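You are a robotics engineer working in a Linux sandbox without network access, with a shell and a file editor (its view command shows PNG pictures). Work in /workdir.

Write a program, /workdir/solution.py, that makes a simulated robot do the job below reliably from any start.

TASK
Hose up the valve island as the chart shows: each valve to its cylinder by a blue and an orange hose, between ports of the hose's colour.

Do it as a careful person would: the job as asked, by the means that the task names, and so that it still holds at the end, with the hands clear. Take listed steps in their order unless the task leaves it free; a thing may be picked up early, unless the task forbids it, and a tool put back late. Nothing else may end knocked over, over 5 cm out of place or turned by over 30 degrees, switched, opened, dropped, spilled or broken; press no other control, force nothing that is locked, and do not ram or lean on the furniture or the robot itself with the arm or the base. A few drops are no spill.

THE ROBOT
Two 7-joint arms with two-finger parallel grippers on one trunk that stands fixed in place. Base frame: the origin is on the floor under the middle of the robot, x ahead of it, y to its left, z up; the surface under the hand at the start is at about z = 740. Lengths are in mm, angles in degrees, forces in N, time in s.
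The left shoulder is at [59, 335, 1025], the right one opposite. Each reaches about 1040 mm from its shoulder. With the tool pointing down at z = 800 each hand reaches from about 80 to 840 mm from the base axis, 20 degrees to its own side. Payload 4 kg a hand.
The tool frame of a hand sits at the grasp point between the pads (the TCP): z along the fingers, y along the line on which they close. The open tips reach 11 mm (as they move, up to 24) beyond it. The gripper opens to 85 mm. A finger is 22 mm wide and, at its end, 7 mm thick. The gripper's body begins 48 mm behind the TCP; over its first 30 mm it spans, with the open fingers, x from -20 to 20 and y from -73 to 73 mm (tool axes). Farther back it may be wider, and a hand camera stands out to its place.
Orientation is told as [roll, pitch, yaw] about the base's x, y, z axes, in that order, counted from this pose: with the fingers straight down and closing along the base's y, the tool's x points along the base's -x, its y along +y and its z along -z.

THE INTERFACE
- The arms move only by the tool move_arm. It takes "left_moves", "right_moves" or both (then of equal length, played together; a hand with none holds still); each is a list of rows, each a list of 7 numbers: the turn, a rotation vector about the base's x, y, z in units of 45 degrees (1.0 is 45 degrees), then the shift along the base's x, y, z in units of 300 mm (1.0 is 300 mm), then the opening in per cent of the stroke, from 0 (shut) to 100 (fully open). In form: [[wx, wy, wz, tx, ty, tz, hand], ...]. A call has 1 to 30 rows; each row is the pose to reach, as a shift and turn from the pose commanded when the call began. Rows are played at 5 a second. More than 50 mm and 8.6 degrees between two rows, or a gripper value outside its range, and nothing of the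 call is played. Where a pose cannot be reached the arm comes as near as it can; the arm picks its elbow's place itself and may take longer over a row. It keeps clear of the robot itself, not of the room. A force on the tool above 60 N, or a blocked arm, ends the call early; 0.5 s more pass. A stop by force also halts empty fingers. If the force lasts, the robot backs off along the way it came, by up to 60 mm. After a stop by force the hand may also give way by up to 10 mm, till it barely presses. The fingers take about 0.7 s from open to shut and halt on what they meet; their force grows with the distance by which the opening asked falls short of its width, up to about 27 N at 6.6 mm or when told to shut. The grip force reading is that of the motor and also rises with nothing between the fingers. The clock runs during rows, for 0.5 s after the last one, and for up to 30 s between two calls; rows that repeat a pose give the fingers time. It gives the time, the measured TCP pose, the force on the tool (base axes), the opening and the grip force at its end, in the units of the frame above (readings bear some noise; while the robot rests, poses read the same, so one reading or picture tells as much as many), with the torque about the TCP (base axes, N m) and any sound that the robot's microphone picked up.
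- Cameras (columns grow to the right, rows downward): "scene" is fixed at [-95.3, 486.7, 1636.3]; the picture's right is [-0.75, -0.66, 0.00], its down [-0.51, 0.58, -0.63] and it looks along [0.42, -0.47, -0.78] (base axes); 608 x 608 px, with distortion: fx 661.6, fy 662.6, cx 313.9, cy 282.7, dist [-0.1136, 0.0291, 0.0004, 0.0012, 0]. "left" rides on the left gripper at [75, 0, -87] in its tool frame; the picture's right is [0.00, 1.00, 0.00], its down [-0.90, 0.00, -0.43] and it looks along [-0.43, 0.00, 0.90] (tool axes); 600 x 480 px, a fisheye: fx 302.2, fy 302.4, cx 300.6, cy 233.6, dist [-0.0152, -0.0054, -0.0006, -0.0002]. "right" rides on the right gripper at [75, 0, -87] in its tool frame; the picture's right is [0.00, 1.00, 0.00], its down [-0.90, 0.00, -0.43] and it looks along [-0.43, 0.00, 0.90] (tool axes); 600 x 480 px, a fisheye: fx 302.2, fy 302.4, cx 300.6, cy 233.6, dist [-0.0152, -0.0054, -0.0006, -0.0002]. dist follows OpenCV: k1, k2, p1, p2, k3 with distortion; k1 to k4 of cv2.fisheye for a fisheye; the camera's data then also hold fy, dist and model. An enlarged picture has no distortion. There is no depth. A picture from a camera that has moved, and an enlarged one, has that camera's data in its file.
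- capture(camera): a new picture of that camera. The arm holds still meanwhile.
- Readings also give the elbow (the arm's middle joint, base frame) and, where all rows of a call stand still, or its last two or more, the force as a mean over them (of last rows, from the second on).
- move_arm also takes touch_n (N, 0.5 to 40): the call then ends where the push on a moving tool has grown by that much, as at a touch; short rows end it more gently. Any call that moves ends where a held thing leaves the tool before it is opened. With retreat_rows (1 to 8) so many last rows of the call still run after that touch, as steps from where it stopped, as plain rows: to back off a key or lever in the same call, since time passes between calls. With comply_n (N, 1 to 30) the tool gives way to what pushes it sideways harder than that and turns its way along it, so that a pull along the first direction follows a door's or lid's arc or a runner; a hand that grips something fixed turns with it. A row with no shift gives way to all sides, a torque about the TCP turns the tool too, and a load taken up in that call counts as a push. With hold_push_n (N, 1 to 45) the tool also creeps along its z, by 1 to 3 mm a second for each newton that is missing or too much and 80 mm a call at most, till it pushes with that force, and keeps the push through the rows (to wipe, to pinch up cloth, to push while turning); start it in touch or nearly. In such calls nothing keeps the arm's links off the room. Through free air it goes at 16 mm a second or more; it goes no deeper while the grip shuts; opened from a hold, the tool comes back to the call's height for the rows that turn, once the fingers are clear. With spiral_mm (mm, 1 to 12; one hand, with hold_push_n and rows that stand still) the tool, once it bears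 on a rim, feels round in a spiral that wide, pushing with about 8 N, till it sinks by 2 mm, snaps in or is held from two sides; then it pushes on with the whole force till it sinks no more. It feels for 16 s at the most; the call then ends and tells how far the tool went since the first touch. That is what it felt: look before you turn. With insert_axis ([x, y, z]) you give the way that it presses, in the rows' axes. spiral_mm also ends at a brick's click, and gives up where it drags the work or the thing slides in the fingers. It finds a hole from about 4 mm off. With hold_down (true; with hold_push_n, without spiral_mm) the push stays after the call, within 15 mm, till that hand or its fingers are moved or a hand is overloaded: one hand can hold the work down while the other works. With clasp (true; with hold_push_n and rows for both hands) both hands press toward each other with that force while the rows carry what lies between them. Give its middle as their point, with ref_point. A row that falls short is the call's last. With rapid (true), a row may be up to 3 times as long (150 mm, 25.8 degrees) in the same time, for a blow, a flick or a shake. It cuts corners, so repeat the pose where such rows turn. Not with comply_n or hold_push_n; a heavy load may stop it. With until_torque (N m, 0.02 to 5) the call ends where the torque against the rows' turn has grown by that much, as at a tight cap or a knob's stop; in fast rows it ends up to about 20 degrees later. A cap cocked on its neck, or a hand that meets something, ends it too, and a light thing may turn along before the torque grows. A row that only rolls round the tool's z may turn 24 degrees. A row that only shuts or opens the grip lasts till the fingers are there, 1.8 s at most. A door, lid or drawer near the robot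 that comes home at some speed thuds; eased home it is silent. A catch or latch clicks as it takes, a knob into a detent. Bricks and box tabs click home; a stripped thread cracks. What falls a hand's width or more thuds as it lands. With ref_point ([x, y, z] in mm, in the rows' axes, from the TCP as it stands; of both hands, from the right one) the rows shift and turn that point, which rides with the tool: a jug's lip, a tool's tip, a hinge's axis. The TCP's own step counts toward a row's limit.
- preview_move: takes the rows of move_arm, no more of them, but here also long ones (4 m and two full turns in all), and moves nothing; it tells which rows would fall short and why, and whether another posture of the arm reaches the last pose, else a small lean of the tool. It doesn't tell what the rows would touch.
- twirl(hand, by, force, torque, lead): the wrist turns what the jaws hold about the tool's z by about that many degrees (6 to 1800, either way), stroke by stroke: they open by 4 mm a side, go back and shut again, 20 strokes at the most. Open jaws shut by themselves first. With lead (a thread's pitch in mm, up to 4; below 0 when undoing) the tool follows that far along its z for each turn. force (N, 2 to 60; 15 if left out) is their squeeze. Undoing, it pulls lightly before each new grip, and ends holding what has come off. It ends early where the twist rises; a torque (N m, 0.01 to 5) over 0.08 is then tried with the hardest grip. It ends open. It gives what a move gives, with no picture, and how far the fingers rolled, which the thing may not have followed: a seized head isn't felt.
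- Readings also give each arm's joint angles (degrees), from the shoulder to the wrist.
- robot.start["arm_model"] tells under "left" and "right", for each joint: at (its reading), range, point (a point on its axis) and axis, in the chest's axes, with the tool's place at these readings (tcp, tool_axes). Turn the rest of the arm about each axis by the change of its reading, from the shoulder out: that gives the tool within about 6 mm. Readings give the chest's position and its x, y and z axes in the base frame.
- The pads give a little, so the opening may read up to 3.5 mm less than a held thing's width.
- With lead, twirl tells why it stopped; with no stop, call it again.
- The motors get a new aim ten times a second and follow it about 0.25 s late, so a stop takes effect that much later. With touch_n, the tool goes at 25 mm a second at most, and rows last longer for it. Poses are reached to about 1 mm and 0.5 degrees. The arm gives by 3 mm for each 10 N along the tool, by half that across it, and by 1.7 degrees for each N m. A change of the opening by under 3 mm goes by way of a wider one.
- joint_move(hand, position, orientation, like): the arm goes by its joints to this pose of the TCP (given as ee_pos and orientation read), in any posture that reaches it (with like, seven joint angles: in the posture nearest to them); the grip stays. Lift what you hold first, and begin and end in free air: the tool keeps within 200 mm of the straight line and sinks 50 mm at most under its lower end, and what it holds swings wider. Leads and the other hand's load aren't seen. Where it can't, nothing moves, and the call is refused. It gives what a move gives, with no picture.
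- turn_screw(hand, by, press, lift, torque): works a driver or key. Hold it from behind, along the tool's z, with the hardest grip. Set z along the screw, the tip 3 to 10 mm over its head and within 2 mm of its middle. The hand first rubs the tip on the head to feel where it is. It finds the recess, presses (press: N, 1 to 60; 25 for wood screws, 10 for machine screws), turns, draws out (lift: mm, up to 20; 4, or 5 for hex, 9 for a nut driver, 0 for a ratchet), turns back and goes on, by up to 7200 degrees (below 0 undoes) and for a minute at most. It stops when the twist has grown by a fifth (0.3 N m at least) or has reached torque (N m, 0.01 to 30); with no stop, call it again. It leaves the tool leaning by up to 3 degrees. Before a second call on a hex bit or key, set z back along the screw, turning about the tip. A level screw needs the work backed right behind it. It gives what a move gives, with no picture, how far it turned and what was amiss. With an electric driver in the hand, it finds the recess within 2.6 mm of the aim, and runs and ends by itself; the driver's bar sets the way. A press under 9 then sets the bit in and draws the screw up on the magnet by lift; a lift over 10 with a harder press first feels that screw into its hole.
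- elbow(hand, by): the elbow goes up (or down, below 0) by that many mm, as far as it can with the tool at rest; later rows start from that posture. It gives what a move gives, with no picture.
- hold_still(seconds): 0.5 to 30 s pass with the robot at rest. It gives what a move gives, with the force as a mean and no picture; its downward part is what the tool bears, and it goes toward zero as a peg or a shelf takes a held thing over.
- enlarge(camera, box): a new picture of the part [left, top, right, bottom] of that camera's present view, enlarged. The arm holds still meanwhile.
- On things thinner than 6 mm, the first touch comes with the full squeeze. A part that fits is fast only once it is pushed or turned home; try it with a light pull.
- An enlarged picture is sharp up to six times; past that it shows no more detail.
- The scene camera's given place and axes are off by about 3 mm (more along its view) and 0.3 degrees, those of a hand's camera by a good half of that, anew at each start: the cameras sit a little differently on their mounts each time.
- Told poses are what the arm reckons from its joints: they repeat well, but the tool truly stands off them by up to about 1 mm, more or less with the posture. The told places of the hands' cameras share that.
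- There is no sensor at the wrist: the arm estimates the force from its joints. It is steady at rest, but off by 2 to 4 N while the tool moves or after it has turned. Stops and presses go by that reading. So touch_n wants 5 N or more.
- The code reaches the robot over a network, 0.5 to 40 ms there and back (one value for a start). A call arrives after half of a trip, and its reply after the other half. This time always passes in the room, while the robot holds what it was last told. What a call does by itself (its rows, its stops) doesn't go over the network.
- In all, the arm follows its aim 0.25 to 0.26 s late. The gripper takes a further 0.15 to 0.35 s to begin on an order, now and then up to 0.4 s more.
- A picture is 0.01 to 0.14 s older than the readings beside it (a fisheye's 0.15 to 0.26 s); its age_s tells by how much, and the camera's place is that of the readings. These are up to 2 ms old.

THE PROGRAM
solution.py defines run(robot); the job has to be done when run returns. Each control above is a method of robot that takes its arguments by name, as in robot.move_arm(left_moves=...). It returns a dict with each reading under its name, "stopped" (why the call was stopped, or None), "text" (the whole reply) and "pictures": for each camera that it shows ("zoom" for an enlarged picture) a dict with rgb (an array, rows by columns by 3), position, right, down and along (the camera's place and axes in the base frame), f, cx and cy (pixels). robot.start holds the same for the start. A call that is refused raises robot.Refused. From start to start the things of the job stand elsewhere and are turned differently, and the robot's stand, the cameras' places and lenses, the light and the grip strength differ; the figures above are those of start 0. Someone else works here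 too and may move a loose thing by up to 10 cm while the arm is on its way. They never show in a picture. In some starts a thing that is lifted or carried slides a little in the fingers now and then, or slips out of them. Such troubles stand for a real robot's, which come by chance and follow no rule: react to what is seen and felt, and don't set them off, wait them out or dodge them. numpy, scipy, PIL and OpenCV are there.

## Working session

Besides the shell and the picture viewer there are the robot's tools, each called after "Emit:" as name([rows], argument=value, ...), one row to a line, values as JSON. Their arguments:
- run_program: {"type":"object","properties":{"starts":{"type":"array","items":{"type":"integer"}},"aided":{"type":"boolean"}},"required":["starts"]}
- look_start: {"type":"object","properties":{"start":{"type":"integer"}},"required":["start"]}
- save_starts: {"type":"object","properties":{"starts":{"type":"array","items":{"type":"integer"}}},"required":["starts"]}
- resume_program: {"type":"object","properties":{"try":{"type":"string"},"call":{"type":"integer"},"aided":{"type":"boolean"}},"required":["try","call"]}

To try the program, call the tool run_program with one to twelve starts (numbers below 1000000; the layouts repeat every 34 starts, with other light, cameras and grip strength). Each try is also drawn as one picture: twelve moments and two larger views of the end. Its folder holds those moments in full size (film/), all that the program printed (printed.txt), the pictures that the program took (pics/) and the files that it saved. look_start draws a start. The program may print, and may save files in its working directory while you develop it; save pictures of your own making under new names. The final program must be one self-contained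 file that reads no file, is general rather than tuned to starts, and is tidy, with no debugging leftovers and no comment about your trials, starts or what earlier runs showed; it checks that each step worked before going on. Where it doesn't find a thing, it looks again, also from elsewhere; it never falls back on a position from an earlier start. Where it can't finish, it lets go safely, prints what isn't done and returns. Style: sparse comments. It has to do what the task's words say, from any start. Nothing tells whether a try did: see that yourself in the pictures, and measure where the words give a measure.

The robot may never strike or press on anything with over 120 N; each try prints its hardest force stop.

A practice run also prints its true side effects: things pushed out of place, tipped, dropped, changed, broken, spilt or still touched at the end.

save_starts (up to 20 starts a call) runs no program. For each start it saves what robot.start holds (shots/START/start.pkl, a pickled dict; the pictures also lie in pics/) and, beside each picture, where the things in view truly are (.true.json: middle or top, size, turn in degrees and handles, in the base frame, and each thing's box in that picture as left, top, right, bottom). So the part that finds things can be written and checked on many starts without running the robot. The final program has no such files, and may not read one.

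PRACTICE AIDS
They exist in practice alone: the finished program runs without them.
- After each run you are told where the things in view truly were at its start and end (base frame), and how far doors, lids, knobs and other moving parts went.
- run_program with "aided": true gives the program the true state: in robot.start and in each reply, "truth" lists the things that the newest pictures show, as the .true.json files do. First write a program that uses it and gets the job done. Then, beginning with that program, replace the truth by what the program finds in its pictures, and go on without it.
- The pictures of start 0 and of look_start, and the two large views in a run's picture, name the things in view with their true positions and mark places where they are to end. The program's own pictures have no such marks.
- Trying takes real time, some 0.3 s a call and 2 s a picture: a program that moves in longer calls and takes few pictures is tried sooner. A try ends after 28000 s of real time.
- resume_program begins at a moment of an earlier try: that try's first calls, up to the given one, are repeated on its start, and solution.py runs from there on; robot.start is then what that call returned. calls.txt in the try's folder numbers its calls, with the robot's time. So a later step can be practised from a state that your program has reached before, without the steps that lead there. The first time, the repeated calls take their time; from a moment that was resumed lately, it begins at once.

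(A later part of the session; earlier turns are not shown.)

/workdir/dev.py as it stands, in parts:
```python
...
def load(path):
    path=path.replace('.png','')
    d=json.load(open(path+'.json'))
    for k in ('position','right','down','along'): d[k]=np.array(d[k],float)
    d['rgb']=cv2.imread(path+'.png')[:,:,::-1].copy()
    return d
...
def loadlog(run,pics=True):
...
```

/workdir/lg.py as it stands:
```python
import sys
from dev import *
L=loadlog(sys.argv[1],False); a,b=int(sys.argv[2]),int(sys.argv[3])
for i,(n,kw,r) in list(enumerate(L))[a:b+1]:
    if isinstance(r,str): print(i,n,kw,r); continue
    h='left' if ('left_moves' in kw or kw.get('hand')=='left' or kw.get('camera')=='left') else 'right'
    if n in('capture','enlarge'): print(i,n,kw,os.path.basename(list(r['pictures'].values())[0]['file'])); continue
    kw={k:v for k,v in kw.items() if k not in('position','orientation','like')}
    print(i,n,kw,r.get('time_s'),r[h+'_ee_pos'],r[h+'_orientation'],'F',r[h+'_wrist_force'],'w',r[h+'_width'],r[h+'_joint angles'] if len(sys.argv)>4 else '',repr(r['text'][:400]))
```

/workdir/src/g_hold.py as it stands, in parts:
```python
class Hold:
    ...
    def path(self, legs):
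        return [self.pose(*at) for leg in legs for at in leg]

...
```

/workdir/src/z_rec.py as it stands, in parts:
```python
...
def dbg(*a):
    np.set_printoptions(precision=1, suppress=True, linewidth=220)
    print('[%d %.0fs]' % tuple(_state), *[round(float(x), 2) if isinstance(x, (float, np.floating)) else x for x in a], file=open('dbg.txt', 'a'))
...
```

```bash
cd /workdir; for s in 41 42 43 44; do echo == $s; tail -n 18 runs/014_start$s/printed.txt | cut -c1-170; done; python3 fp.py 014 2>&1 | tail -30
```

```text
== 41
[176 370s] in hand [-0.6 -0.4 -0.6 -0.3 -0.8 15.3] 0.31 free [-0.4 -0.3  4.1] 0.26 15.7
[176 370s] ring [-1. -1.]
[178 376s] pressed [-0.3  1.  -0.7] True 15.7 and): it sank and bears again, or is held from two 3.0
[181 379s] pull 3.5 6.9
[189 395s]    obs failed
[193 399s]   cand [-201.5  119.2  746.9] [-0. -1. -0.] True 269.34 476.53 0.24 744.85 off 73.79
[193 399s]   cand [-155.3  175.8  746.9] [ 0.3  0.9 -0. ] True 262.78 116.16 0.01 753.06 off 2.28
[197 404s]   cand [-200.1  118.7  746.9] [-0. -1. -0.] True 267.86 477.01 0.33 746.85 off 73.25
[197 404s]   cand [-154.   175.4  746.9] [ 0.3  0.9 -0. ] True 261.59 163.36 -0.15 762.91 off 3.42
[201 410s]   cand [-200.1  118.7  746.9] [-0. -1. -0.] True 267.86 477.01 0.33 746.85 off 73.25
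[201 410s]   cand [-154.   175.4  746.9] [ 0.3  0.9 -0. ] True 261.59 168.11 -0.14 753.91 off 3.42
[205 416s]   cand [-200.1  118.7  746.9] [-0. -1. -0.] True 267.86 477.01 0.33 746.85 off 73.25
[205 416s]   cand [-154.   175.4  746.9] [ 0.3  0.9 -0. ] True 261.59 119.6 0.11 754.16 off 3.42
[205 416s]   cand [-256.6  -74.2  746.9] [-0. -1. -0.] True 305.79 367.71 0.99 754.01 off 271.05
[209 423s]   cand [-200.1  118.7  746.9] [-0. -1. -0.] True 267.86 477.01 0.33 746.85 off 73.25
[209 423s]   cand [-154.   175.4  746.9] [ 0.3  0.9 -0. ] True 261.59 121.4 0.12 754.16 off 3.42
[209 423s]   cand [-256.6  -74.2  746.9] [-0. -1. -0.] True 305.79 367.71 0.99 754.01 off 271.05
Not done: the free end of a blue hose was not found
== 42
[285 686s] in hand [-0.1 -0.4  0.5  0.7  1.9 15.4] 0.19 free [-0.3  1.1 -3. ] 0.16 15.6
[294 717s] in hand [-0.2 -0.4  0.8 -0.8 -1.  15.1] 0.29 free [-0.1  0.7  1.8] 0.28 15.6
[294 717s] ring [ 2.6 -0.1]
[296 723s] pressed [-1.2  0.6 -1.2] True 15.6 and): it sank and bears again, or is held from two 1.1
[298 726s] pull 0.3 8.8
[303 733s]    obs done
[307 738s]   cand [-183.5  114.9  746.5] [-0.5 -0.9  0. ] True 234.29 11.05 0.97 840.58 off 31.78
[307 738s] TRAIL left (3, 'blue') back -155.02 1.4
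[313 752s] close True [747.   61.2  -2.2   1.2] [-0.9  0.9  0. ] [6.8 6.8 6.8]
[318 758s] in hand [-1.9 -0.6  0.5  3.9  1.  16.7] 0.45 free [-2.1  5.5 14.5] 0.44 14.0
[318 758s] BAD HOLD
[324 767s]    obs failed
[328 770s]   cand [-176.4  112.5  746.5] [-0.3 -1.  -0. ] True 228.37 228.53 -0.23 908.29 off 7.45
[332 775s]   cand [-176.4  112.5  746.5] [-0.3 -1.  -0. ] True 228.37 233.62 -0.23 762.55 off 7.45
[336 780s]   cand [-176.4  112.5  746.5] [-0.3 -1.  -0. ] True 228.37 235.79 0.06 749.67 off 7.45
[340 785s]   cand [-176.4  112.5  746.5] [-0.3 -1.  -0. ] True 228.37 235.79 0.06 749.67 off 7.45
[344 791s]   cand [-176.4  112.5  746.5] [-0.3 -1.  -0. ] True 228.37 235.79 0.06 749.67 off 7.45
Not done: the free end of a blue hose was not found
== 43
[147 354s] close True [748.4  90.5  -2.8  -5.9] [1.1 2.4 0. ] [6.7 6.7 6.7]
[152 361s] in hand [ 0.2 -0.6 -0.3 -0.  -1.2 15.5] 0.17 free [-0.   0.2 -3.2] 0.15 15.7
[161 392s] in hand [-0.4  0.1  0.4  0.9 -3.4 15.8] 0.4 free [-0.3  0.5  1. ] 0.32 15.1
[161 392s] ring [-2.2  0.8]
[163 398s] pressed [-0.5 -0.9 -0.6] True 15.1 and): it sank and bears again, or is held from two 0.5
[165 400s] pull 1.3 9.7
[170 408s]    obs done
[174 412s]   cand [-143.4   38.9  748.3] [-0.3 -1.  -0. ] True 187.39 346.6 0.94 747.71 off 105.17
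[174 412s]   cand [-160.5   73.4  748.3] [-0.7 -0.7 -0. ] True 213.49 356.21 0.56 794.56 off 66.67
[178 418s]   cand [-143.4   38.9  748.3] [-0.3 -1.  -0. ] True 187.39 347.04 0.95 746.48 off 105.17
[178 418s]   cand [-160.5   73.4  748.3] [-0.7 -0.7 -0. ] True 213.49 362.85 0.8 754.93 off 66.67
[183 428s]   cand [-143.4   38.9  748.3] [-0.3 -1.  -0. ] True 187.39 347.6 0.95 746.34 off 105.17
[183 428s]   cand [-160.5   73.4  748.3] [-0.7 -0.7 -0. ] True 213.49 359.81 0.69 763.78 off 66.67
[187 434s]   cand [-143.4   38.9  748.3] [-0.3 -1.  -0. ] True 187.39 347.6 0.95 746.34 off 105.17
[187 434s]   cand [-160.5   73.4  748.3] [-0.7 -0.7 -0. ] True 213.49 360.9 0.73 757.82 off 66.67
[191 441s]   cand [-143.4   38.9  748.3] [-0.3 -1.  -0. ] True 187.39 347.6 0.95 746.34 off 105.17
[191 441s]   cand [-160.5   73.4  748.3] [-0.7 -0.7 -0. ] True 213.49 360.9 0.73 757.82 off 66.67
Not done: the free end of a blue hose was not found
== 44
[231 535s]    obs failed
[235 539s]   cand [-124.7  169.9  747. ] [-0.1  1.  -0. ] True 236.68 301.09 0.17 751.95 off 14.4
[235 539s]   cand [-207.4   -6.5  747. ] [ 0.4 -0.9 -0. ] True 247.52 391.79 0.76 748.91 off 201.32
[235 539s]   cand [-260.5   77.5  747. ] [-0. -1. -0.] True 310.32 412.04 0.12 745.03 off 176.29
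[239 544s]   cand [-208.1   -6.2  747. ] [ 0.4 -0.9  0. ] True 248.17 399.99 1.0 747.0 off 201.37
[239 544s]   cand [-124.7  169.8  747. ] [-0.1  1.  -0. ] True 236.54 279.84 0.23 749.86 off 14.32
[239 544s]   cand [-260.8   77.6  747. ] [-0. -1. -0.] True 310.62 463.26 0.42 750.27 off 176.48
[243 549s]   cand [-208.1   -6.2  747. ] [ 0.4 -0.9  0. ] True 248.17 399.99 1.0 747.0 off 201.37
[243 549s]   cand [-124.7  169.8  747. ] [-0.1  1.  -0. ] True 236.54 275.38 0.23 748.93 off 14.32
[243 549s]   cand [-260.8   77.6  747. ] [-0. -1. -0.] True 310.62 463.26 0.42 750.27 off 176.48
[247 555s]   cand [-124.7  169.8  747. ] [-0.1  1.  -0. ] True 236.54 273.2 0.22 747.0 off 14.32
[247 555s]   cand [-260.8   77.6  747. ] [-0. -1. -0.] True 310.62 463.26 0.42 750.27 off 176.48
[247 555s]   cand [-208.8   -4.7  747. ] [ 0.4 -0.9  0. ] True 248.79 402.63 0.97 747.0 off 200.38
[251 562s]   cand [-124.7  169.8  747. ] [-0.1  1.  -0. ] True 236.54 273.2 0.22 747.0 off 14.32
[251 562s]   cand [-260.8   77.6  747. ] [-0. -1. -0.] True 310.62 463.26 0.42 750.27 off 176.48
[251 562s]   cand [-208.8   -4.7  747. ] [ 0.4 -0.9  0. ] True 248.79 402.63 0.97 747.0 off 200.38
[251 562s]   cand [ 210.6 -118.8  814.3] [ 0.5  0.2 -0.8] False 207.91 286.96 0.67 1120.0 off 431.64
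Not done: the free end of a blue hose was not found
34 83 r 2 b dt 10.5 went b  1.1 s -1.6 z -7.7 end b  0.9 s -1.5 T hand [ 0.6 -0.9 -0.2] ring [-0.2 -1.3]
34 121 r 1 b dt  5.8 went b  3.5 s  0.6 z-14.9 end b  3.4 s  0.3 T hand [ 0.5 -1.  -2.3] ring [-4.  -3.3]
34 186 r 0 b dt 17.1 went b  1.7 s -6.5 z -2.7 end b  2.1 s -6.4 F hand [-0.3 -0.9  0.6] ring None
34 272 r 0 b dt  9.3 went b -3.6 s -0.3 z-14.4 end b -3.6 s -0.8 T hand [ 0.  -1.1 -0.1] ring None
34 342 l 5 o dt  5.8 went b  3.9 s  0.1 z-13.5 end b  3.0 s  0.1 T hand [ 0.3 -0.5  0.6] ring [ 1.8 -0.2]
34 636 l 4 o dt  5.8 went b  4.6 s  0.1 z-11.1 end b  4.2 s  0.7 F hand [ 0.2 -0.5 -0. ] ring [1.3 0. ]
34 768 l 4 o dt 13.4 went b  0.5 s -1.1 z -8.0 end b  1.5 s -1.2 T hand [-0.1 -0.5 -0.2] ring [ 1.9 -0.1]
34 925 r 0 o dt 11.5 went b -1.4 s -1.1 z-15.0 end b -1.6 s -0.3 T hand [ 0.3 -1.7  0.2] ring [-3.6  1.2]
   34 18 dt med 5.1 r b1.9 s-0.5 l b1.8 s0.2
35 198 r 5 b dt 10.8 went b  1.3 s  0.5 z -6.9 end b  1.6 s  0.6 T hand [-0.6 -0.6  0.6] ring [-3.2 -0.7]
35 410 l 3 b dt  3.8 went b  1.5 s  0.3 z-16.5 end b  1.0 s  1.1 F hand [-0.1 -0.2  0.8] ring [-3.5 -1.2]
35 537 r 0 b dt 13.3 went b  3.8 s -0.0 z -7.4 end b  3.2 s -0.5 T hand [-0.8  0.2  1.7] ring [-2.9  0. ]
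35 730 r 2 o dt  6.2 went b  0.7 s -0.6 z -7.3 end b  0.9 s -0.8 F hand [ 0.4 -0.7  0.5] ring None
   35 10 dt med 4.1 r b0.4 s-0.5 l b0.8 s0.8
   36 3 dt med 4.0 r b0.4 s-0.1
   37 12 dt med 4.1 r b1.2 s-0.3 l b1.2 s0.6
   38 9 dt med 4.2 r b1.3 s-0.2 l b0.3 s0.7
39 253 l 3 b dt  3.7 went b  2.4 s  0.5 z -3.2 end b  3.2 s  0.8 F hand [-0.3 -0.6  0.8] ring [-0.8 -0.6]
39 472 r 3 o dt  6.5 went b  4.5 s  0.4 z-16.0 end b  4.3 s -1.4 F hand [ 0.4 -0.6  0.1] ring None
   39 13 dt med 3.9 r b1.5 s-0.8 l b1.3 s0.8
40 129 r 2 b dt 11.1 went b  0.3 s -0.2 z -7.6 end b  0.5 s  0.2 F hand [-0.3 -0.7  0.8] ring [ 0.2 -0.8]
40 213 r 4 b dt  3.9 went b  0.4 s -0.1 z -9.4 end b  0.2 s -0.8 F hand [-0.4 -0.8  1. ] ring [-1.6  0.2]
40 271 r 4 b dt  6.1 went b  0.8 s -0.4 z -7.1 end b  0.7 s -0.6 F hand [-0.3 -0.6  0.4] ring [-0.9 -0.1]
   40 7 dt med 4.2 r b0.5 s-0.5
41 99 r 5 b dt 12.0 went b  0.7 s  1.0 z -7.9 end b  0.8 s  0.2 T hand [-0.1 -0.3 -0.1] ring [-1.6 -0.8]
   41 3 dt med 4.4 r b1.2 s-0.1 l b1.6 s-0.1
   42 5 dt med 3.4 r b1.1 s-0.0 l b0.6 s0.8
   43 2 dt med 4.0 r b-1.0 s-0.0 l b0.8 s0.6
   44 1 dt med 4.1 l b1.5 s0.4
   45 5 dt med 3.5 r b0.9 s-0.0 l b0.1 s0.5
```

```bash
cd /workdir; cat fp.py; for a in "34 83 92" "35 198 204" "40 129 133" "41 99 104" "35 730 734" "40 213 216"; do set -- $a; echo "== $1"; python3 lg.py 014_start$1 $(( $2 - 1 )) $3 | cut -c1-620; done
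```

```text
import glob,json,re,sys,os,numpy as np
from scipy.spatial.transform import Rotation
for d in sorted(glob.glob(f'runs/{sys.argv[1]}_start*')):
    L=json.load(open(d+'/log.json')); f=d+'/dbg.txt' if os.path.exists(d+'/dbg.txt') else d+'/printed.txt'
    first=False; out=[]
    for l in open(f):
        m=re.search(r'(LEAD|TRAIL) (\w+) \((\d), .(\w+).\).* back (\S+)',l)
        if m: first=True; t=m
        m=re.search(r'in hand \[(.*?)\]',l)
        if m: x=np.array(m[1].split(),float)
        m=re.search(r'ring (.*)',l)
        if m and l[0]=='[' and l.split()[2]=='ring': ring=m[1]
        m=re.match(r'\[(\d+) .*pressed \[(.*?)\] (\w+)',l)
        if m and first:
            first=False; i=int(m[1]); r=L[i][2]; dt=r['time_s']-L[i-1][2]['time_s']
            w=re.search(r'first touch: \[(.*?)\]',r['text']); w=np.array(w[1].split(','),float) if w else np.zeros(3)
            b=np.radians(float(t[5])); bk=np.array([np.cos(b),np.sin(b),0]); sd=np.cross([0,0,1],bk); p=np.array(m[2].split(),float)
            if len(sys.argv)>2 or dt>5.2 or m[3]!='True': print(d[-2:],i,t[2][0],t[3],t[4][0],'dt %4.1f went b%5.1f s%5.1f z%5.1f end b%5.1f s%5.1f'%(dt,w@bk,w@sd,w[2],p@bk,p@sd),m[3][0],'hand',x[:3],'ring',ring)
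            out.append((dt,p@bk,p@sd,t[2]=='left'))
    o=np.array(out)
    print('  ',d[-2:],len(o),'dt med %.1f'%np.median(o[:,0]),*['%s b%.1f s%.1f'%(h,*np.median(o[o[:,3]==k,1:3],0)) for k,h in enumerate('rl') if (o[:,3]==k).any()])
== 34
82 move_arm {'right_moves': 5} 208.2 [491.5, -99.7, 831.6] [0.3, -45.3, -0.1] F [1.6, -2.6, -2.3] w 15.7  "right joints allow a turn about the tool's z of: [230.0, -220.0]"
83 move_arm {'right_moves': 5, 'hold_push_n': 20, 'spiral_mm': 5, 'insert_axis': [0, 0, -1]} 218.7 [490.6, -98.9, 813.8] [-0.1, -48.1, -3.3] F [1.5, -2.4, -1.5] w 15.7  "right joints allow a turn about the tool's z of: [220.0, -230.0]\nthe right tool went since the first touch: [-1.1, 1.6, -7.7]\nheard: snap\nstopped in row 5 (right hand): it sank and bears again, or is held from two sides; the commanded pose is now the measured one"
84 move_arm {'right_moves': 3} 219.8 [490.7, -98.9, 813.9] [0.0, -47.9, -3.3] F [1.5, -1.8, -7.6] w 15.7  "right joints allow a turn about the tool's z of: [220.0, -230.0]"
85 move_arm {'right_moves': 3} 220.9 [491.0, -99.0, 815.3] [0.0, -47.6, -3.3] F [0.4, -1.6, -11.2] w 15.7  "right joints allow a turn about the tool's z of: [220.0, -230.0]"
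86 move_arm {'right_moves': 3} 222.0 [490.9, -99.0, 815.3] [0.0, -47.8, -3.4] F [-1.6, -2.6, -6.8] w 15.7  "right joints allow a turn about the tool's z of: [220.0, -230.0]"
87 move_arm {'right_moves': 3} 224.0 [491.0, -99.1, 815.4] [0.0, -47.7, -3.5] F [1.4, -2.2, -2.2] w 27.3  "right joints allow a turn about the tool's z of: [220.0, -230.0]"
88 move_arm {'right_moves': 6} 225.7 [449.5, -100.3, 835.8] [0.0, -45.6, 0.5] F [1.6, -1.3, -1.4] w 27.3  "right joints allow a turn about the tool's z of: [220.0, -220.0]"
89 move_arm {'right_moves': 7} 227.7 [439.7, -100.1, 1000.2] [0.1, -45.5, 0.4] F [0.8, -3.2, -1.9] w 27.3  "right joints allow a turn about the tool's z of: [240.0, -110.0]"
90 enlarge {'camera': 'scene', 'box': [100, 100, 500, 500]} 113_zoom.png
91 joint_move {'hand': 'right'} 232.6 [300.2, -409.7, 1219.9] [0.2, -0.1, 180.0] F [-1.8, -1.8, -1.9] w 27.3  ''
92 move_arm {'left_moves': 7} 234.7 [245.1, 289.5, 1035.8] [-0.1, 15.7, 180.0] F [5.7, -4.7, -0.8] w 85.3  "left joints allow a turn about the tool's z of: [280.0, -150.0]"
== 35
197 move_arm {'right_moves': 5} 437.1 [648.3, -271.7, 828.9] [-0.3, -44.7, -50.1] F [0.7, -3.0, -3.9] w 15.6  "right joints allow a turn about the tool's z of: [330.0, -120.0]"
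198 move_arm {'right_moves': 5, 'hold_push_n': 20, 'spiral_mm': 5, 'insert_axis': [0, 0, -1]} 447.9 [647.3, -270.8, 812.5] [0.5, -47.3, -49.7] F [0.1, -5.6, -1.2] w 15.6  "right joints allow a turn about the tool's z of: [330.0, -130.0]\nthe right tool went since the first touch: [-1.2, 0.7, -6.9]\nheard: snap\nstopped in row 5 (right hand): it sank and bears again, or is held from two sides; the commanded pose is now the measured one"
199 move_arm {'right_moves': 3} 449.0 [647.3, -270.9, 812.6] [0.5, -47.2, -49.7] F [0.1, -5.3, -4.4] w 15.6  "right joints allow a turn about the tool's z of: [330.0, -130.0]"
200 move_arm {'right_moves': 3} 450.1 [647.4, -271.0, 812.8] [0.6, -47.0, -49.7] F [-0.4, -4.0, -11.1] w 15.6  "right joints allow a turn about the tool's z of: [330.0, -130.0]"
201 move_arm {'right_moves': 3} 451.2 [647.5, -271.0, 813.0] [0.6, -47.1, -49.8] F [-1.4, -3.7, -7.2] w 15.6  "right joints allow a turn about the tool's z of: [330.0, -130.0]"
202 move_arm {'right_moves': 3} 453.6 [647.6, -271.1, 813.0] [0.6, -47.0, -49.8] F [-0.3, -4.6, -1.7] w 27.3  "right joints allow a turn about the tool's z of: [330.0, -130.0]"
203 move_arm {'right_moves': 6} 455.3 [621.4, -238.9, 833.8] [0.0, -45.4, -50.1] F [1.3, -3.9, -1.6] w 27.3  "right joints allow a turn about the tool's z of: [330.0, -130.0]"
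204 move_arm {'right_moves': 12} 458.3 [530.6, -239.9, 999.6] [0.1, 0.1, -50.0] F [0.8, -2.8, -1.1] w 27.3  "right joints allow a turn about the tool's z of: [350.0, -60.0]"
== 40
128 move_arm {'right_moves': 5} 306.1 [600.1, -65.4, 829.3] [0.1, -45.1, 50.1] F [3.4, 0.5, -3.0] w 15.6  "right joints allow a turn about the tool's z of: [210.0, -270.0]"
129 move_arm {'right_moves': 5, 'hold_push_n': 20, 'spiral_mm': 5, 'insert_axis': [0, 0, -1]} 317.2 [599.1, -64.9, 812.4] [-0.1, -50.0, 50.9] F [3.9, 2.3, -1.6] w 15.6  "right joints allow a turn about the tool's z of: [220.0, -270.0]\nthe right tool went since the first touch: [-0.4, -0.1, -7.6]\nstopped in row 5 (right hand): it sank and bears again, or is held from two sides; the commanded pose is now the measured one"
130 move_arm {'right_moves': 3} 318.3 [599.2, -64.8, 812.4] [-0.1, -49.9, 50.9] F [4.2, 1.9, -7.0] w 15.6  "right joints allow a turn about the tool's z of: [220.0, -270.0]"
131 move_arm {'right_moves': 3} 319.4 [599.3, -64.8, 813.3] [-0.1, -49.7, 50.9] F [3.6, 1.1, -11.2] w 15.6  "right joints allow a turn about the tool's z of: [220.0, -270.0]"
132 move_arm {'right_moves': 3} 320.5 [599.3, -64.8, 813.4] [-0.2, -49.8, 51.0] F [2.2, 0.5, -7.8] w 15.6  "right joints allow a turn about the tool's z of: [220.0, -270.0]"
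133 move_arm {'right_moves': 3} 322.9 [599.2, -64.8, 813.4] [-0.2, -49.7, 51.0] F [3.6, 1.9, -3.3] w 27.4  "right joints allow a turn about the tool's z of: [220.0, -270.0]"
== 41
98 move_arm {'right_moves': 5} 226.0 [547.7, -270.3, 830.4] [-0.1, -45.0, -50.3] F [0.8, 5.8, 1.1] w 15.7  "right joints allow a turn about the tool's z of: [330.0, -140.0]"
99 move_arm {'right_moves': 5, 'hold_push_n': 20, 'spiral_mm': 5, 'insert_axis': [0, 0, -1]} 238.0 [546.7, -269.8, 812.8] [-0.1, -48.2, -49.4] F [1.6, 3.4, 3.1] w 15.7  "right joints allow a turn about the tool's z of: [330.0, -150.0]\nthe right tool went since the first touch: [-1.2, -0.1, -7.9]\nheard: snap\nstopped in row 5 (right hand): it sank and bears again, or is held from two sides; the commanded pose is now the measured one"
100 move_arm {'right_moves': 3} 239.1 [546.8, -269.9, 812.9] [-0.1, -47.9, -49.3] F [1.8, 3.6, -4.1] w 15.7  "right joints allow a turn about the tool's z of: [330.0, -150.0]"
101 move_arm {'right_moves': 3} 240.2 [546.9, -270.1, 814.7] [-0.1, -47.7, -49.3] F [1.0, 5.3, -7.9] w 15.7  "right joints allow a turn about the tool's z of: [330.0, -150.0]"
102 move_arm {'right_moves': 3} 241.3 [547.0, -270.3, 816.7] [-0.1, -47.7, -49.3] F [-1.1, 7.1, -6.4] w 15.7  "right joints allow a turn about the tool's z of: [330.0, -150.0]"
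103 move_arm {'right_moves': 6} 243.1 [546.0, -269.9, 842.6] [0.1, -48.3, -49.5] F [1.2, 5.1, -1.1] w 15.7  "right joints allow a turn about the tool's z of: [330.0, -140.0]\nheard: pop"
104 enlarge {'camera': 'right', 'box': [210, 170, 389, 349]} 129_zoom.png
== 35
729 move_arm {'right_moves': 5} 1575.7 [603.3, -43.0, 829.8] [0.1, -45.0, -25.0] F [0.2, -3.5, -4.6] w 15.6  "right joints allow a turn about the tool's z of: [330.0, -120.0]\nstops so far: 2"
730 move_arm {'right_moves': 5, 'hold_push_n': 20, 'spiral_mm': 5, 'insert_axis': [0, 0, -1]} 1581.9 [603.1, -42.0, 813.8] [0.7, -51.3, -26.7] F [0.1, -3.9, -3.6] w 15.6  "right joints allow a turn about the tool's z of: [220.0, -130.0]\nthe right tool went since the first touch: [-0.4, 0.9, -7.3]\nstops so far: 2\nstopped in row 5 (right hand): it sank and bears again, or is held from two sides; the commanded pose is now the measured one"
731 move_arm {'right_moves': 3} 1583.0 [603.1, -42.1, 813.9] [0.7, -51.2, -26.7] F [0.4, -3.5, -6.5] w 15.6  "right joints allow a turn about the tool's z of: [220.0, -130.0]\nstops so far: 2"
732 move_arm {'right_moves': 3} 1584.1 [603.1, -42.2, 815.6] [0.7, -51.0, -26.7] F [-2.1, -3.0, -8.4] w 15.6  "right joints allow a turn about the tool's z of: [320.0, -130.0]\nstops so far: 2"
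733 move_arm {'right_moves': 3} 1585.2 [603.2, -42.1, 817.1] [0.7, -51.4, -26.8] F [-2.3, -4.1, -1.4] w 15.6  "right joints allow a turn about the tool's z of: [220.0, -130.0]\nstops so far: 2"
734 move_arm {'right_moves': 3} 1586.8 [603.2, -41.8, 815.1] [0.6, -51.2, -26.8] F [-0.1, -5.0, -3.5] w 27.3  "right joints allow a turn about the tool's z of: [220.0, -130.0]\nstops so far: 2"
== 40
212 move_arm {'right_moves': 5} 485.7 [594.1, -184.2, 829.0] [0.0, -44.9, -25.3] F [-3.8, -0.9, 4.6] w 15.6  "right joints allow a turn about the tool's z of: [210.0, -140.0]"
213 move_arm {'right_moves': 5, 'hold_push_n': 20, 'spiral_mm': 5, 'insert_axis': [0, 0, -1]} 489.6 [594.1, -183.4, 812.5] [0.0, -49.3, -25.9] F [-2.3, -0.6, 4.4] w 15.6  "right joints allow a turn about the tool's z of: [200.0, -150.0]\nthe right tool went since the first touch: [-0.3, 0.3, -9.4]\nstopped in row 5 (right hand): it sank and bears again, or is held from two sides; the commanded pose is now the measured one"
214 move_arm {'right_moves': 3} 490.7 [593.9, -183.5, 813.8] [0.0, -49.2, -25.9] F [-4.9, 0.4, 3.7] w 15.6  "right joints allow a turn about the tool's z of: [200.0, -150.0]"
215 move_arm {'right_moves': 3} 491.8 [594.0, -183.6, 815.9] [-0.1, -48.9, -25.8] F [-3.7, -0.6, -0.1] w 15.6  "right joints allow a turn about the tool's z of: [200.0, -150.0]"
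216 move_arm {'right_moves': 6} 493.5 [594.5, -183.5, 840.3] [-0.1, -49.1, -25.8] F [-3.6, -1.2, 4.4] w 15.6  "right joints allow a turn about the tool's z of: [200.0, -140.0]"
```

```bash
cd /workdir; cat > pp.py <<'EOF'
import glob,json,re,sys,os,numpy as np
for d in sorted(glob.glob(f'runs/{sys.argv[1]}_start*')):
    L=json.load(open(d+'/log.json')); f=d+'/dbg.txt' if os.path.exists(d+'/dbg.txt') else d+'/printed.txt'
    T=open(f).read().split('\n'); P=[]
    for k,l in enumerate(T):
        m=re.match(r'\[(\d+) .*pressed \[(.*?)\] (\w+)',l)
        if m:
            i=int(m[1]); r=L[i][2]; h='left' if 'left_moves' in L[i][1] else 'right'; dt=r['time_s']-L[i-1][2]['time_s']
            w=re.search(r'first touch: \[(.*?)\]',r['text']); w=np.array(w[1].split(','),float) if w else np.zeros(3)
            do=np.array(r[h+'_orientation'])-L[i-1][2][h+'_orientation']
            pre=[x for x in T[k-2:k] if 'in hand' in x]; post=[x for x in T[k+1:k+4] if 'in hand' in x or 'pull' in x]
            P.append(do[1])
            if m[3]!='True' or len(sys.argv)>2: print(d[-2:],i,m[3],'dt %.1f'%dt,'went',w,'end',m[2],'turn',do.round(1),'grip',r[h+'_grip_force'],r[h+'_width'],'|',*[re.sub(r'.*in hand','',x)[:40] for x in pre],'->',*[re.sub(r'\[\d+ \d+s\]','',x)[:72] for x in post], r['stopped'][25:70])
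    print('    ',d[-2:],'grip',r[h+'_grip_force'],'turn',np.round(P,1))
EOF
python3 pp.py 014 | cut -c1-330
```

```text
Traceback (most recent call last):
  File "/workdir/pp.py", line 13, in <module>
    if m[3]!='True' or len(sys.argv)>2: print(d[-2:],i,m[3],'dt %.1f'%dt,'went',w,'end',m[2],'turn',do.round(1),'grip',r[h+'_grip_force'],r[h+'_width'],'|',*[re.sub(r'.*in hand','',x)[:40] for x in pre],'->',*[re.sub(r'\[\d+ \d+s\]','',x)[:72] for x in post], r['stopped'][25:70])
                                                                                                                                                                                                                                                                    ~~~~~~~~~~~~^^^^^^^
TypeError: 'NoneType' object is not subscriptable
```

```bash
cd /workdir; sed -i "s/r\['stopped'\]\[25:70\]/str(r['stopped'])[25:60]/" pp.py; python3 pp.py 014 | cut -c1-330
```

```text
34 186 False dt 17.1 went [-6.1  2.9 -2.7] end -6.3  2.5 14.4 turn [-0.1  0.1 -0.1] grip 41.8 13.5 |  [-0.3 -0.9  0.6  0.2 -3.5 15.4] 0.15 fr ->  in hand [-3.8  0.3 12.5 -0.8 -7.6 11.5] 0.38 free [-2.4  5.5 24.9] 0.49 
34 190 False dt 17.1 went [ 1.2  0.4 -1.5] end  1.9  2.1 13.7 turn [ 1.6 -0.6 -3.1] grip 41.8 13.5 |  [-3.8  0.3 12.5 -0.8 -7.6 11.5] 0.38 fr ->  in hand [-3.2  0.7 -2.2 -1.7  6.1 13.1] 0.3 free [-1.9 -7.9 28.3] 0.37  
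34 194 False dt 17.1 went [1.9 6.3 0. ] end  2.   5.6 16.7 turn [ 0.1 -0.5  0.5] grip 42.1 13.5 |  [-3.2  0.7 -2.2 -1.7  6.1 13.1] 0.3 fre -> 
34 636 False dt 5.8 went [ -4.2   1.8 -11.1] end -4.1  1.1  1.5 turn [ 0.7 -2.9  0.4] grip 42.2 15.7 |  [ 0.2 -0.5 -0.  -0.6 -0.7 15.4] 0.22 fr ->  pull 8.0 -5.1  in hand [ 0.1 -0.5 -0.  -0.7 -2.2 15.5] 0.24 free [ 0.2 -0.   1.6] 0.18 nd): it sank and bears again, or is
34 643 False dt 3.5 went [ -1.7   0.5 -10. ] end -2.3  0.5  2.  turn [ 0.1 -1.7  0.1] grip 41.8 15.7 |  [ 0.1 -0.5 -0.  -0.7 -2.2 15.5] 0.24 fr ->  in hand [ 0.  -0.6  0.1 -0.7 -3.  15.5] 0.22 free [0.2 0.2 3.2] 0.18 15 nd): it sank and bears again, or is
34 647 False dt 4.1 went [ -3.5   1.2 -10.4] end -3.5  1.   1.4 turn [ 0.6 -5.   0.1] grip 41.6 15.7 |  [ 0.  -0.6  0.1 -0.7 -3.  15.5] 0.22 fr ->  pull 4.7 -4.5 nd): it sank and bears again, or is
     34 grip 41.7 turn [-8.2 -2.8 -4.6 -3.5  0.1 -0.6 -0.5 -4.  -2.1 -2.2 -2.5 -2.6 -3.  -4.3
 -2.9 -1.7 -5.  -1.8 -2.2 -1.9 -4.  -5.7 -2.3 -3.3 -4.  -1.9 -2.4 -2.3
 -1.7 -2.3 -2.7]
35 67 False dt 3.7 went [ -0.7  -0.1 -13.4] end  0.2 -0.3 -0.  turn [ 0.4 -4.3  0.3] grip 21.8 15.6 |  [-1.  -0.3  0.6 -0.1  0.9 15.4] 0.21 fr ->  pull 7.7 -6.3  in hand [-3.3 -0.2  0.1 -0.4  1.9 15.5] 0.22 free [-3.2  2.3  9.3] 0.12 nd): it sank and bears again, or is
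35 74 False dt 6.7 went [  2.2   1.8 -11.1] end 2.7 2.  2.3 turn [-1.5 -4.   0.4] grip 22.0 15.6 |  [-3.3 -0.2  0.1 -0.4  1.9 15.5] 0.22 fr -> nd): it sank and bears again, or is
35 410 False dt 3.8 went [ -1.2  -0.9 -16.5] end -0.5 -1.4 -1.  turn [ 0.  -4.3  1. ] grip 21.9 15.6 |  [-0.1 -0.2  0.8  0.1  0.1 15.3] 0.12 fr ->  pull 5.4 -0.9  in hand [-3.6 -0.3  0.7 -0.5 -2.2 15.4] 0.15 free [-3.5  1.1  3.3] 0.11 nd): it sank and bears again, or is
35 417 False dt 3.2 went [-0.5 -0.6 -6.7] end -0.  -0.5  2.7 turn [ 0.3 -2.6  0.2] grip 21.1 15.6 |  [-3.6 -0.3  0.7 -0.5 -2.2 15.4] 0.15 fr ->  in hand [-3.8 -0.3  1.   0.2 -1.5 15.3] 0.13 free [-3.7  1.1  2. ] 0.11 nd): it sank and bears again, or is
35 421 False dt 11.2 went [-2.9 -0.9 -4.3] end -3.  -0.5  2.5 turn [-0.6 -3.6  1.2] grip 22.0 15.6 |  [-3.8 -0.3  1.   0.2 -1.5 15.3] 0.13 fr -> nd): it sank and bears again, or is
35 730 False dt 6.2 went [-0.4  0.9 -7.3] end -0.5  1.1  0.1 turn [ 0.6 -6.3 -1.7] grip 21.3 15.6 |  [ 0.4 -0.7  0.5 -0.   1.1 15.3] 0.3 fre ->  pull 1.8 8.4 and): it sank and bears again, or i
     35 grip 21.3 turn [-3.7 -4.3 -4.  -2.6 -4.1 -3.3 -2.6 -4.3 -2.6 -3.6 -3.5 -3.6 -2.3 -6.3]
     36 grip 29.0 turn [-3.3 -3.8 -3.1 -4.1 -2.9 -6.4]
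     37 grip 32.0 turn [-3.3 -3.6 -2.3 -2.7 -2.9 -3.4 -3.4 -2.5 -3.3 -2.9 -2.6 -2.2 -3.9]
     38 grip 36.7 turn [-3.3 -2.8 -2.1 -3.4 -1.7 -3.  -3.4 -3.  -2.3 -3.1 -3.1]
39 253 False dt 3.7 went [-2.  -1.5 -3.2] end -2.5 -2.1  6.7 turn [ 0.6 -3.9  0.6] grip 43.6 15.6 |  [-0.3 -0.6  0.8 -0.5 -3.  15.4] 0.32 fr ->  in hand [-0.3 -0.5  0.5  0.1 -1.  15.3] 0.25 free [-0.1  0.3  2.1] 0.25 nd): it sank and bears again, or is
39 257 False dt 6.0 went [-2.1 -1.8 -5.3] end -2.3 -2.3  1.5 turn [ 1.2 -4.7 -0.1] grip 44.0 15.6 |  [-0.3 -0.5  0.5  0.1 -1.  15.3] 0.25 fr ->  pull 1.2 10.9 nd): it sank and bears again, or is
39 472 False dt 6.5 went [ -2.6  -3.7 -16. ] end -3.8 -2.4  0.1 turn [-2.4 -6.3  2. ] grip 43.2 15.6 |  [ 0.4 -0.6  0.1 -0.6 -3.  15.5] 0.27 fr ->  pull 8.0 2.4  in hand [ 0.3 -0.6  0.1 -0.1 -1.3 15.5] 0.24 free [0.5 0.1 3.9] 0.2 15. and): it sank and bears again, or i
39 479 False dt 3.6 went [-1.3 -1.2 -7.1] end -1.9 -1.1  1.7 turn [-0.7 -2.9  0.4] grip 43.6 15.6 |  [ 0.3 -0.6  0.1 -0.1 -1.3 15.5] 0.24 fr ->  in hand [ 0.4 -0.6  0.1 -0.3 -1.4 15.5] 0.25 free [0.5 0.2 4.2] 0.21 15 and): it sank and bears again, or i
39 483 False dt 3.3 went [-0.5 -1.  -6.4] end -0.6 -0.8  2.4 turn [ 0.2 -1.9  0.7] grip 43.8 15.6 |  [ 0.4 -0.6  0.1 -0.3 -1.4 15.5] 0.25 fr -> and): it sank and bears again, or i
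     39 grip 43.7 turn [-2.4 -1.5 -2.1 -2.  -2.1 -2.2 -2.3 -2.6 -3.9 -4.7 -3.  -2.8 -3.  -1.7
 -3.2 -6.3 -2.9 -1.9 -2.5 -2.3 -2.7]
40 129 False dt 11.1 went [-0.4 -0.1 -7.6] end -0.2 -0.5 -0.8 turn [-0.2 -4.9  0.8] grip 21.0 15.6 |  [-0.3 -0.7  0.8 -1.2 -2.4 15.2] 0.13 fr ->  pull 0.9 11.2 and): it sank and bears again, or i
40 213 False dt 3.9 went [-0.3  0.3 -9.4] end  0.2  0.8 -0.6 turn [ 0.  -4.4 -0.6] grip 20.6 15.6 |  [-0.4 -0.8  1.   0.2 -2.  15.3] 0.28 fr ->  pull 3.4 0.1  in hand [-3.3 -0.4  1.1 -0.5  1.6 15.3] 0.23 free [-3.2  2.   5.6] 0.16 and): it sank and bears again, or i
40 219 False dt 17.9 went [-2.9  2.  -3.9] end -2.3  1.3  2.4 turn [-0.5 -3.4  0.4] grip 20.7 15.6 |  [-3.3 -0.4  1.1 -0.5  1.6 15.3] 0.23 fr ->  in hand [ -2.8   0.6   1.6  -5.2 -34.4  15.6] 0.39 free [-2.5  1.1  3.7 
40 223 False dt 7.4 went [ -1.6  -0.5 -11. ] end -1.2 -0.9  1.9 turn [ 0.8 -4.4 -0.6] grip 20.5 13.7 |  [ -2.8   0.6   1.6  -5.2 -34.4  15.6] 0 -> and): it sank and bears again, or i
40 271 False dt 6.1 went [-0.6  0.7 -7.1] end -0.4  0.8 -0.9 turn [ 0.1 -5.1 -1.1] grip 20.3 15.6 |  [-0.3 -0.6  0.4 -0.4  1.7 15.2] 0.22 fr ->  pull 6.6 -5.1  in hand [-3.2 -0.6  0.8  0.2  0.8 15.2] 0.26 free [-3.1  1.3  4.5] 0.19 and): it sank and bears again, or i
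40 278 False dt 17.9 went [ 1.8  2.2 -3.7] end 2.4 2.1 2.8 turn [-0.4 -0.1 -4.1] grip 20.5 14.4 |  [-3.2 -0.6  0.8  0.2  0.8 15.2] 0.26 fr ->  in hand [-5.1  0.9  1.3  1.  -2.  13.9] 0.38 free [-4.7  1.1  4.5] 0.35 
40 282 False dt 17.6 went [-0.8  1.6 -4.6] end -0.3  0.5  4.5 turn [-1.2 -1.6 -1.4] grip 21.2 13.7 |  [-5.1  0.9  1.3  1.  -2.  13.9] 0.38 fr -> 
40 341 False dt 3.4 went [ -0.5   0.  -11.7] end 0.3 0.5 1.  turn [-0.6 -2.9 -0.3] grip 21.2 15.6 |  [-0.9 -0.6  0.8 -0.4 -1.3 15.3] 0.19 fr ->  pull 7.9 -4.9  in hand [-1.3 -0.5  0.4 -0.3 -2.  15.4] 0.21 free [-1.2  1.4  7. ] 0.15 and): it sank and bears again, or i
40 348 False dt 11.2 went [  0.2   1.7 -12.1] end 0.8 1.6 1.  turn [-1.7 -2.9 -2.2] grip 20.9 13.7 |  [-1.3 -0.5  0.4 -0.3 -2.  15.4] 0.21 fr ->  pull 6.2 -3.7 and): it sank and bears again, or i
40 413 False dt 16.0 went [ -0.3  -0.3 -14.3] end -0.2 -0.2 -1.1 turn [ 2.8 -9.5 -5. ] grip 21.1 13.7 |  [-0.7 -0.6  1.4 -0.1 -2.4 15.4] 0.21 fr ->  pull 3.5 -0.8 and): it sank and bears again, or i
     40 grip 21.1 turn [-3.1 -4.9 -1.5 -4.4 -3.4 -4.4 -5.1 -0.1 -1.6 -2.4 -2.9 -2.9 -3.1 -3.3
 -9.5]
     41 grip 27.6 turn [-3.  -3.1 -3.2 -3.2 -4.5 -5.3 -3.7 -3.6 -4.3]
     42 grip 38.2 turn [-3.2 -3.7 -1.8 -2.4 -2.7]
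43 111 False dt 17.3 went [ 6.5  0.6 -4.2] end 7.2 1.3 8.2 turn [ 0.6  0.2 -0.4] grip 42.7 14.0 |  [-0.4  0.4 -0.2  0.9  1.8 15.6] 0.2 fre ->  in hand [-3.1  1.1 -3.7 -4.   3.7 16.7] 0.54 free [-1.5 -8.2 30.7] 0.54 
     43 grip 42.4 turn [-5.7  0.2 -3.3]
     44 grip 38.9 turn [-2.7]
     45 grip 38.5 turn [-3.3 -4.  -4.  -2.6 -1.8 -3.4 -3.3 -6.2 -6.9]
```

```bash
cd /workdir; grep -n "CARRY STOP\|withdraw\|cannot go\|not there\|no room\|bad grip\|descent\|REFUSED" runs/014_start*/printed.txt | sed 's/runs.014_start//; s/printed.txt:[0-9]*://' | cut -c1-220
```

```text
34/[411 1036s] no room
34/[495 1213s] not there
34/[531 1280s] not there
34/[774 1762s] withdraw stopped in row 11 (left hand): the arm was blocked; the commanded pose is now the measured one [0.1 0.  0.4 0.  0.5 0.  0.5 0. ]
34/[788 1805s] not there
34/[800 1828s] not there
34/[812 1851s] not there
34/[886 1989s] CARRY STOP fell short 15.7 [-82.5 125.7 956.3]
35/[242 531s] CARRY STOP None 2.7 [ 23.7  -8.2 840.7]
35/[850 1795s] CARRY STOP stopped in row 2 (right hand): the held thing left the tool; the commanded pose is now the measured one 0.0 [-208.7 -155.2  794.2]
37/[125 296s] withdraw fell short [inf inf inf inf inf inf inf inf]
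38/[54 134s] CARRY STOP fell short 15.5 [ -27.7 -298.8  917.8]
38/[62 158s] withdraw None [inf inf inf inf inf inf inf inf]
38/[97 235s] CARRY STOP fell short 15.5 [ -28.1 -300.   918.2]
38/[429 907s] CARRY STOP fell short 15.5 [ -67.9 -301.9  918.1]
39/[127 306s] withdraw fell short [inf inf inf inf inf inf inf inf]
39/[441 988s] descent stopped in row 6 (right hand): the force on the tool changed by as much as was asked; the commanded pose now lies on the row's line, as far along as the tool got [-0.3 -0.1  4. ]
39/[441 988s] bad grip 31.7
45/[81 180s] withdraw None [inf inf inf inf inf inf inf inf]
45/[189 383s] no room
```

```bash
cd /workdir; python3 lg.py 014_start38 47 55 j | cut -c1-700;  python3 lg.py 014_start38 427 430 j | cut -c1-700; python3 lg.py 014_start34 884 887 j | cut -c1-700; python3 lg.py 014_start37 121 126 j | cut -c1-700; python3 -c "
from dev import *
L=loadlog('014_start38',False); print(L[0][2]['arm_model']['right']['range'])"
```

```text
47 move_arm {'right_moves': 4} 107.9 [422.0, 248.7, 796.2] [-0.2, 44.8, -112.1] F [-0.1, 0.2, -0.2] w 15.5 [27.3, 59.8, -42.1, 101.1, -40.8, -22.4, 74.6] "right joints allow a turn about the tool's z of: [330.0, -310.0]"
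48 enlarge {'camera': 'right', 'box': [208, 170, 384, 347]} 060_zoom.png
49 move_arm {'right_moves': 23} 113.1 [465.5, -39.1, 1078.2] [-0.2, 45.0, -111.6] F [-0.2, 1.3, -0.9] w 15.5 [3.8, 8.5, -12.5, 109.1, -50.4, 44.4, 84.4] "right joints allow a turn about the tool's z of: [260.0, -90.0]"
50 move_arm {'right_moves': 11} 115.9 [464.9, -37.8, 1126.5] [0.5, 45.2, -111.1] F [0.4, 0.0, -0.9] w 15.5 [4.3, 5.5, -11.8, 103.1, -45.3, 50.3, 76.3] "right joints allow a turn about the tool's z of: [250.0, -100.0]"
51 move_arm {'right_moves': 27} 121.8 [499.1, -231.5, 1127.5] [-0.3, 44.8, 144.0] F [-0.7, 1.9, -0.4] w 15.5 [-79.8, -31.9, -83.5, 100.0, -0.2, 50.3, -48.2] "right joints allow a turn about the tool's z of: [30.0, -260.0]"
52 move_arm {'right_moves': 11} 124.5 [503.9, -234.0, 1086.4] [0.3, 45.1, 144.0] F [-0.2, 1.8, 0.1] w 15.5 [-83.1, -34.8, -87.2, 104.9, -2.4, 44.1, -48.9] "right joints allow a turn about the tool's z of: [30.0, -270.0]"
53 move_arm {'right_moves': 15} 128.1 [620.1, -319.1, 1038.9] [-0.5, 45.2, 143.8] F [-1.0, 3.0, -1.3] w 15.5 [-117.1, -35.0, -108.5, 101.1, -9.4, 29.0, -35.8] "right joints allow a turn about the tool's z of: [180.0, -260.0]"
54 move_arm {'right_moves': 29} 133.6 [642.2, -448.8, 917.8] [-7.8, -38.1, 61.7] F [1.1, -1.2, 0.7] w 15.5 [-175.4, -73.2, -87.0, 84.1, -106.3, 117.5, -49.8] "right hand out of reach, approached as far as the arm can: row 24 (row 24: joint 1, 6 at its end (1 is at the shoulder); short by 8.0 mm and 4.0 degrees)\nright joints allow a turn about the tool's z of: [120.0, -220.0]"
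55 move_arm {'right_moves': 20} 138.1 [601.7, -306.1, 1047.3] [0.2, 45.0, 144.0] F [0.1, 1.2, -1.1] w 15.5 [-117.9, -76.0, -56.2, 101.9, -76.8, 74.7, 12.8] "right joints allow a turn about the tool's z of: [190.0, -260.0]"
427 move_arm {'right_moves': 11} 897.8 [463.7, -234.1, 1087.6] [0.3, 45.0, 144.0] F [-0.2, 1.5, 0.7] w 15.5 [-72.4, -25.7, -89.3, 109.2, 16.3, 46.6, -67.6] "right joints allow a turn about the tool's z of: [50.0, -270.0]"
428 move_arm {'right_moves': 15} 901.3 [580.5, -319.0, 1039.1] [-0.4, 45.0, 143.8] F [0.0, 1.8, 0.7] w 15.5 [-112.8, -27.5, -111.8, 107.4, 10.3, 27.6, -53.2] "right joints allow a turn about the tool's z of: [190.0, -270.0]"
429 move_arm {'right_moves': 29} 906.8 [602.0, -451.8, 918.1] [-7.4, -38.6, 61.0] F [-0.6, -1.8, -0.4] w 15.5 [-175.3, -70.0, -89.2, 91.5, -99.5, 117.4, -42.0] "right hand out of reach, approached as far as the arm can: row 24 (row 24: joint 1, 6 at its end (1 is at the shoulder); short by 6.0 mm and 3.0 degrees)\nright joints allow a turn about the tool's z of: [130.0, -210.0]"
430 move_arm {'right_moves': 20} 911.3 [561.2, -304.9, 1047.4] [-0.1, 45.2, 143.9] F [0.5, 1.0, -0.4] w 15.5 [-110.8, -71.8, -57.9, 108.6, -71.5, 68.4, 14.4] "right joints allow a turn about the tool's z of: [190.0, -260.0]"
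884 move_arm {'right_moves': 15} 1981.4 [403.6, -5.9, 1039.2] [0.7, 45.1, -124.9] F [-1.9, 2.5, -0.1] w 15.7 [128.0, -12.8, 85.0, 127.2, 8.0, 10.0, 9.5] "right joints allow a turn about the tool's z of: [240.0, -230.0]\nstops so far: 1"
885 move_arm {'right_moves': 22} 1986.3 [390.9, 19.3, 973.8] [35.6, 0.3, -50.9] F [-0.2, 1.7, 0.1] w 15.7 [172.3, -20.0, 110.8, 124.4, 70.4, 29.0, 16.0] "right joints allow a turn about the tool's z of: [190.0, -170.0]\nstops so far: 1"
886 move_arm {'right_moves': 22} 1988.8 [387.5, 24.6, 956.3] [33.5, -15.5, -34.6] F [0.6, 1.5, -0.5] w 15.7 [175.4, -38.9, 94.1, 125.9, 88.8, 57.3, 20.1] "right hand out of reach, approached as far as the arm can: row 9 (row 9: joint 1 at its end (1 is at the shoulder); short by 6.0 mm and 6.0 degrees)\nright joints allow a turn about the tool's z of: [190.0, -150.0]\nstops so far: 1"
887 move_arm {'right_moves': 20} 1993.3 [363.2, -64.0, 1063.4] [0.4, 45.0, -125.3] F [-2.4, 1.9, 0.5] w 15.7 [125.4, -41.6, 53.9, 131.6, 67.2, 43.6, -50.4] "right joints allow a turn about the tool's z of: [240.0, -240.0]\nstops so far: 1"
121 move_arm {'left_moves': 3} 288.0 [592.7, -198.1, 813.4] [0.2, -47.1, 25.8] F [-4.1, -4.3, -9.9] w 15.6 [57.7, 78.2, -21.1, 30.5, 69.0, 82.1, 74.7] "left joints allow a turn about the tool's z of: [100.0, -250.0]"
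122 move_arm {'left_moves': 3} 289.1 [592.7, -198.1, 813.4] [0.2, -47.1, 25.9] F [-5.7, -3.3, -8.3] w 15.6 [57.7, 78.3, -21.0, 30.4, 69.0, 82.1, 74.7] "left joints allow a turn about the tool's z of: [100.0, -250.0]"
123 move_arm {'left_moves': 3} 291.3 [593.0, -198.1, 813.7] [0.1, -46.7, 26.1] F [-3.2, -2.5, -0.6] w 27.2 [57.6, 78.3, -21.2, 30.1, 68.7, 82.2, 75.0] "left joints allow a turn about the tool's z of: [100.0, -250.0]"
124 move_arm {'left_moves': 6} 293.0 [554.6, -215.2, 835.9] [0.2, -45.9, 24.8] F [-3.7, -2.2, -1.0] w 27.2 [60.1, 75.0, -21.7, 33.3, 67.5, 84.1, 73.5] "left joints allow a turn about the tool's z of: [100.0, -250.0]"
125 move_arm {'left_moves': 12} 295.6 [479.0, -214.9, 989.8] [-0.4, -3.3, 24.6] F [-2.3, -1.0, -2.6] w 27.2 [53.0, 67.6, -39.4, 3.3, 41.9, 108.8, 101.2] "left hand out of reach, approached as far as the arm can: row 10 (row 10: joint 4 at its end (1 is at the shoulder); short by 9.0 mm and 3.0 degrees)\nleft joints allow a turn about the tool's z of: [70.0, -270.0]"
126 enlarge {'camera': 'scene', 'box': [100, 100, 500, 500]} 154_zoom.png
[[-175.0, 175.0], [-126.0, 126.0], [-175.0, 175.0], [2.0, 145.0], [-175.0, 175.0], [-117.0, 117.0], [-175.0, 175.0]]
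```

```bash
cd /workdir; grep -l preview *.py src_v1/* runs/*/calls.txt 2>/dev/null | head; grep -h -i -A3 "preview" runs/00[3-7]*/printed.txt | cut -c1-400 | head -30; python3 - <<'EOF'
import json,glob
import numpy as np
for s in (0,5,12,20):
    for f in glob.glob(f'shots/{s}/*scene*.true.json')[:1]:
        d=json.load(open(f)); print(s,[ (t if isinstance(t,str) else {k:v for k,v in t.items() if k in('name','middle','size','top')}) for t in (d if isinstance(d,list) else d.get('things',d))][:3])
EOF
```

```text
ex1.py
runs/003_start0/calls.txt
```

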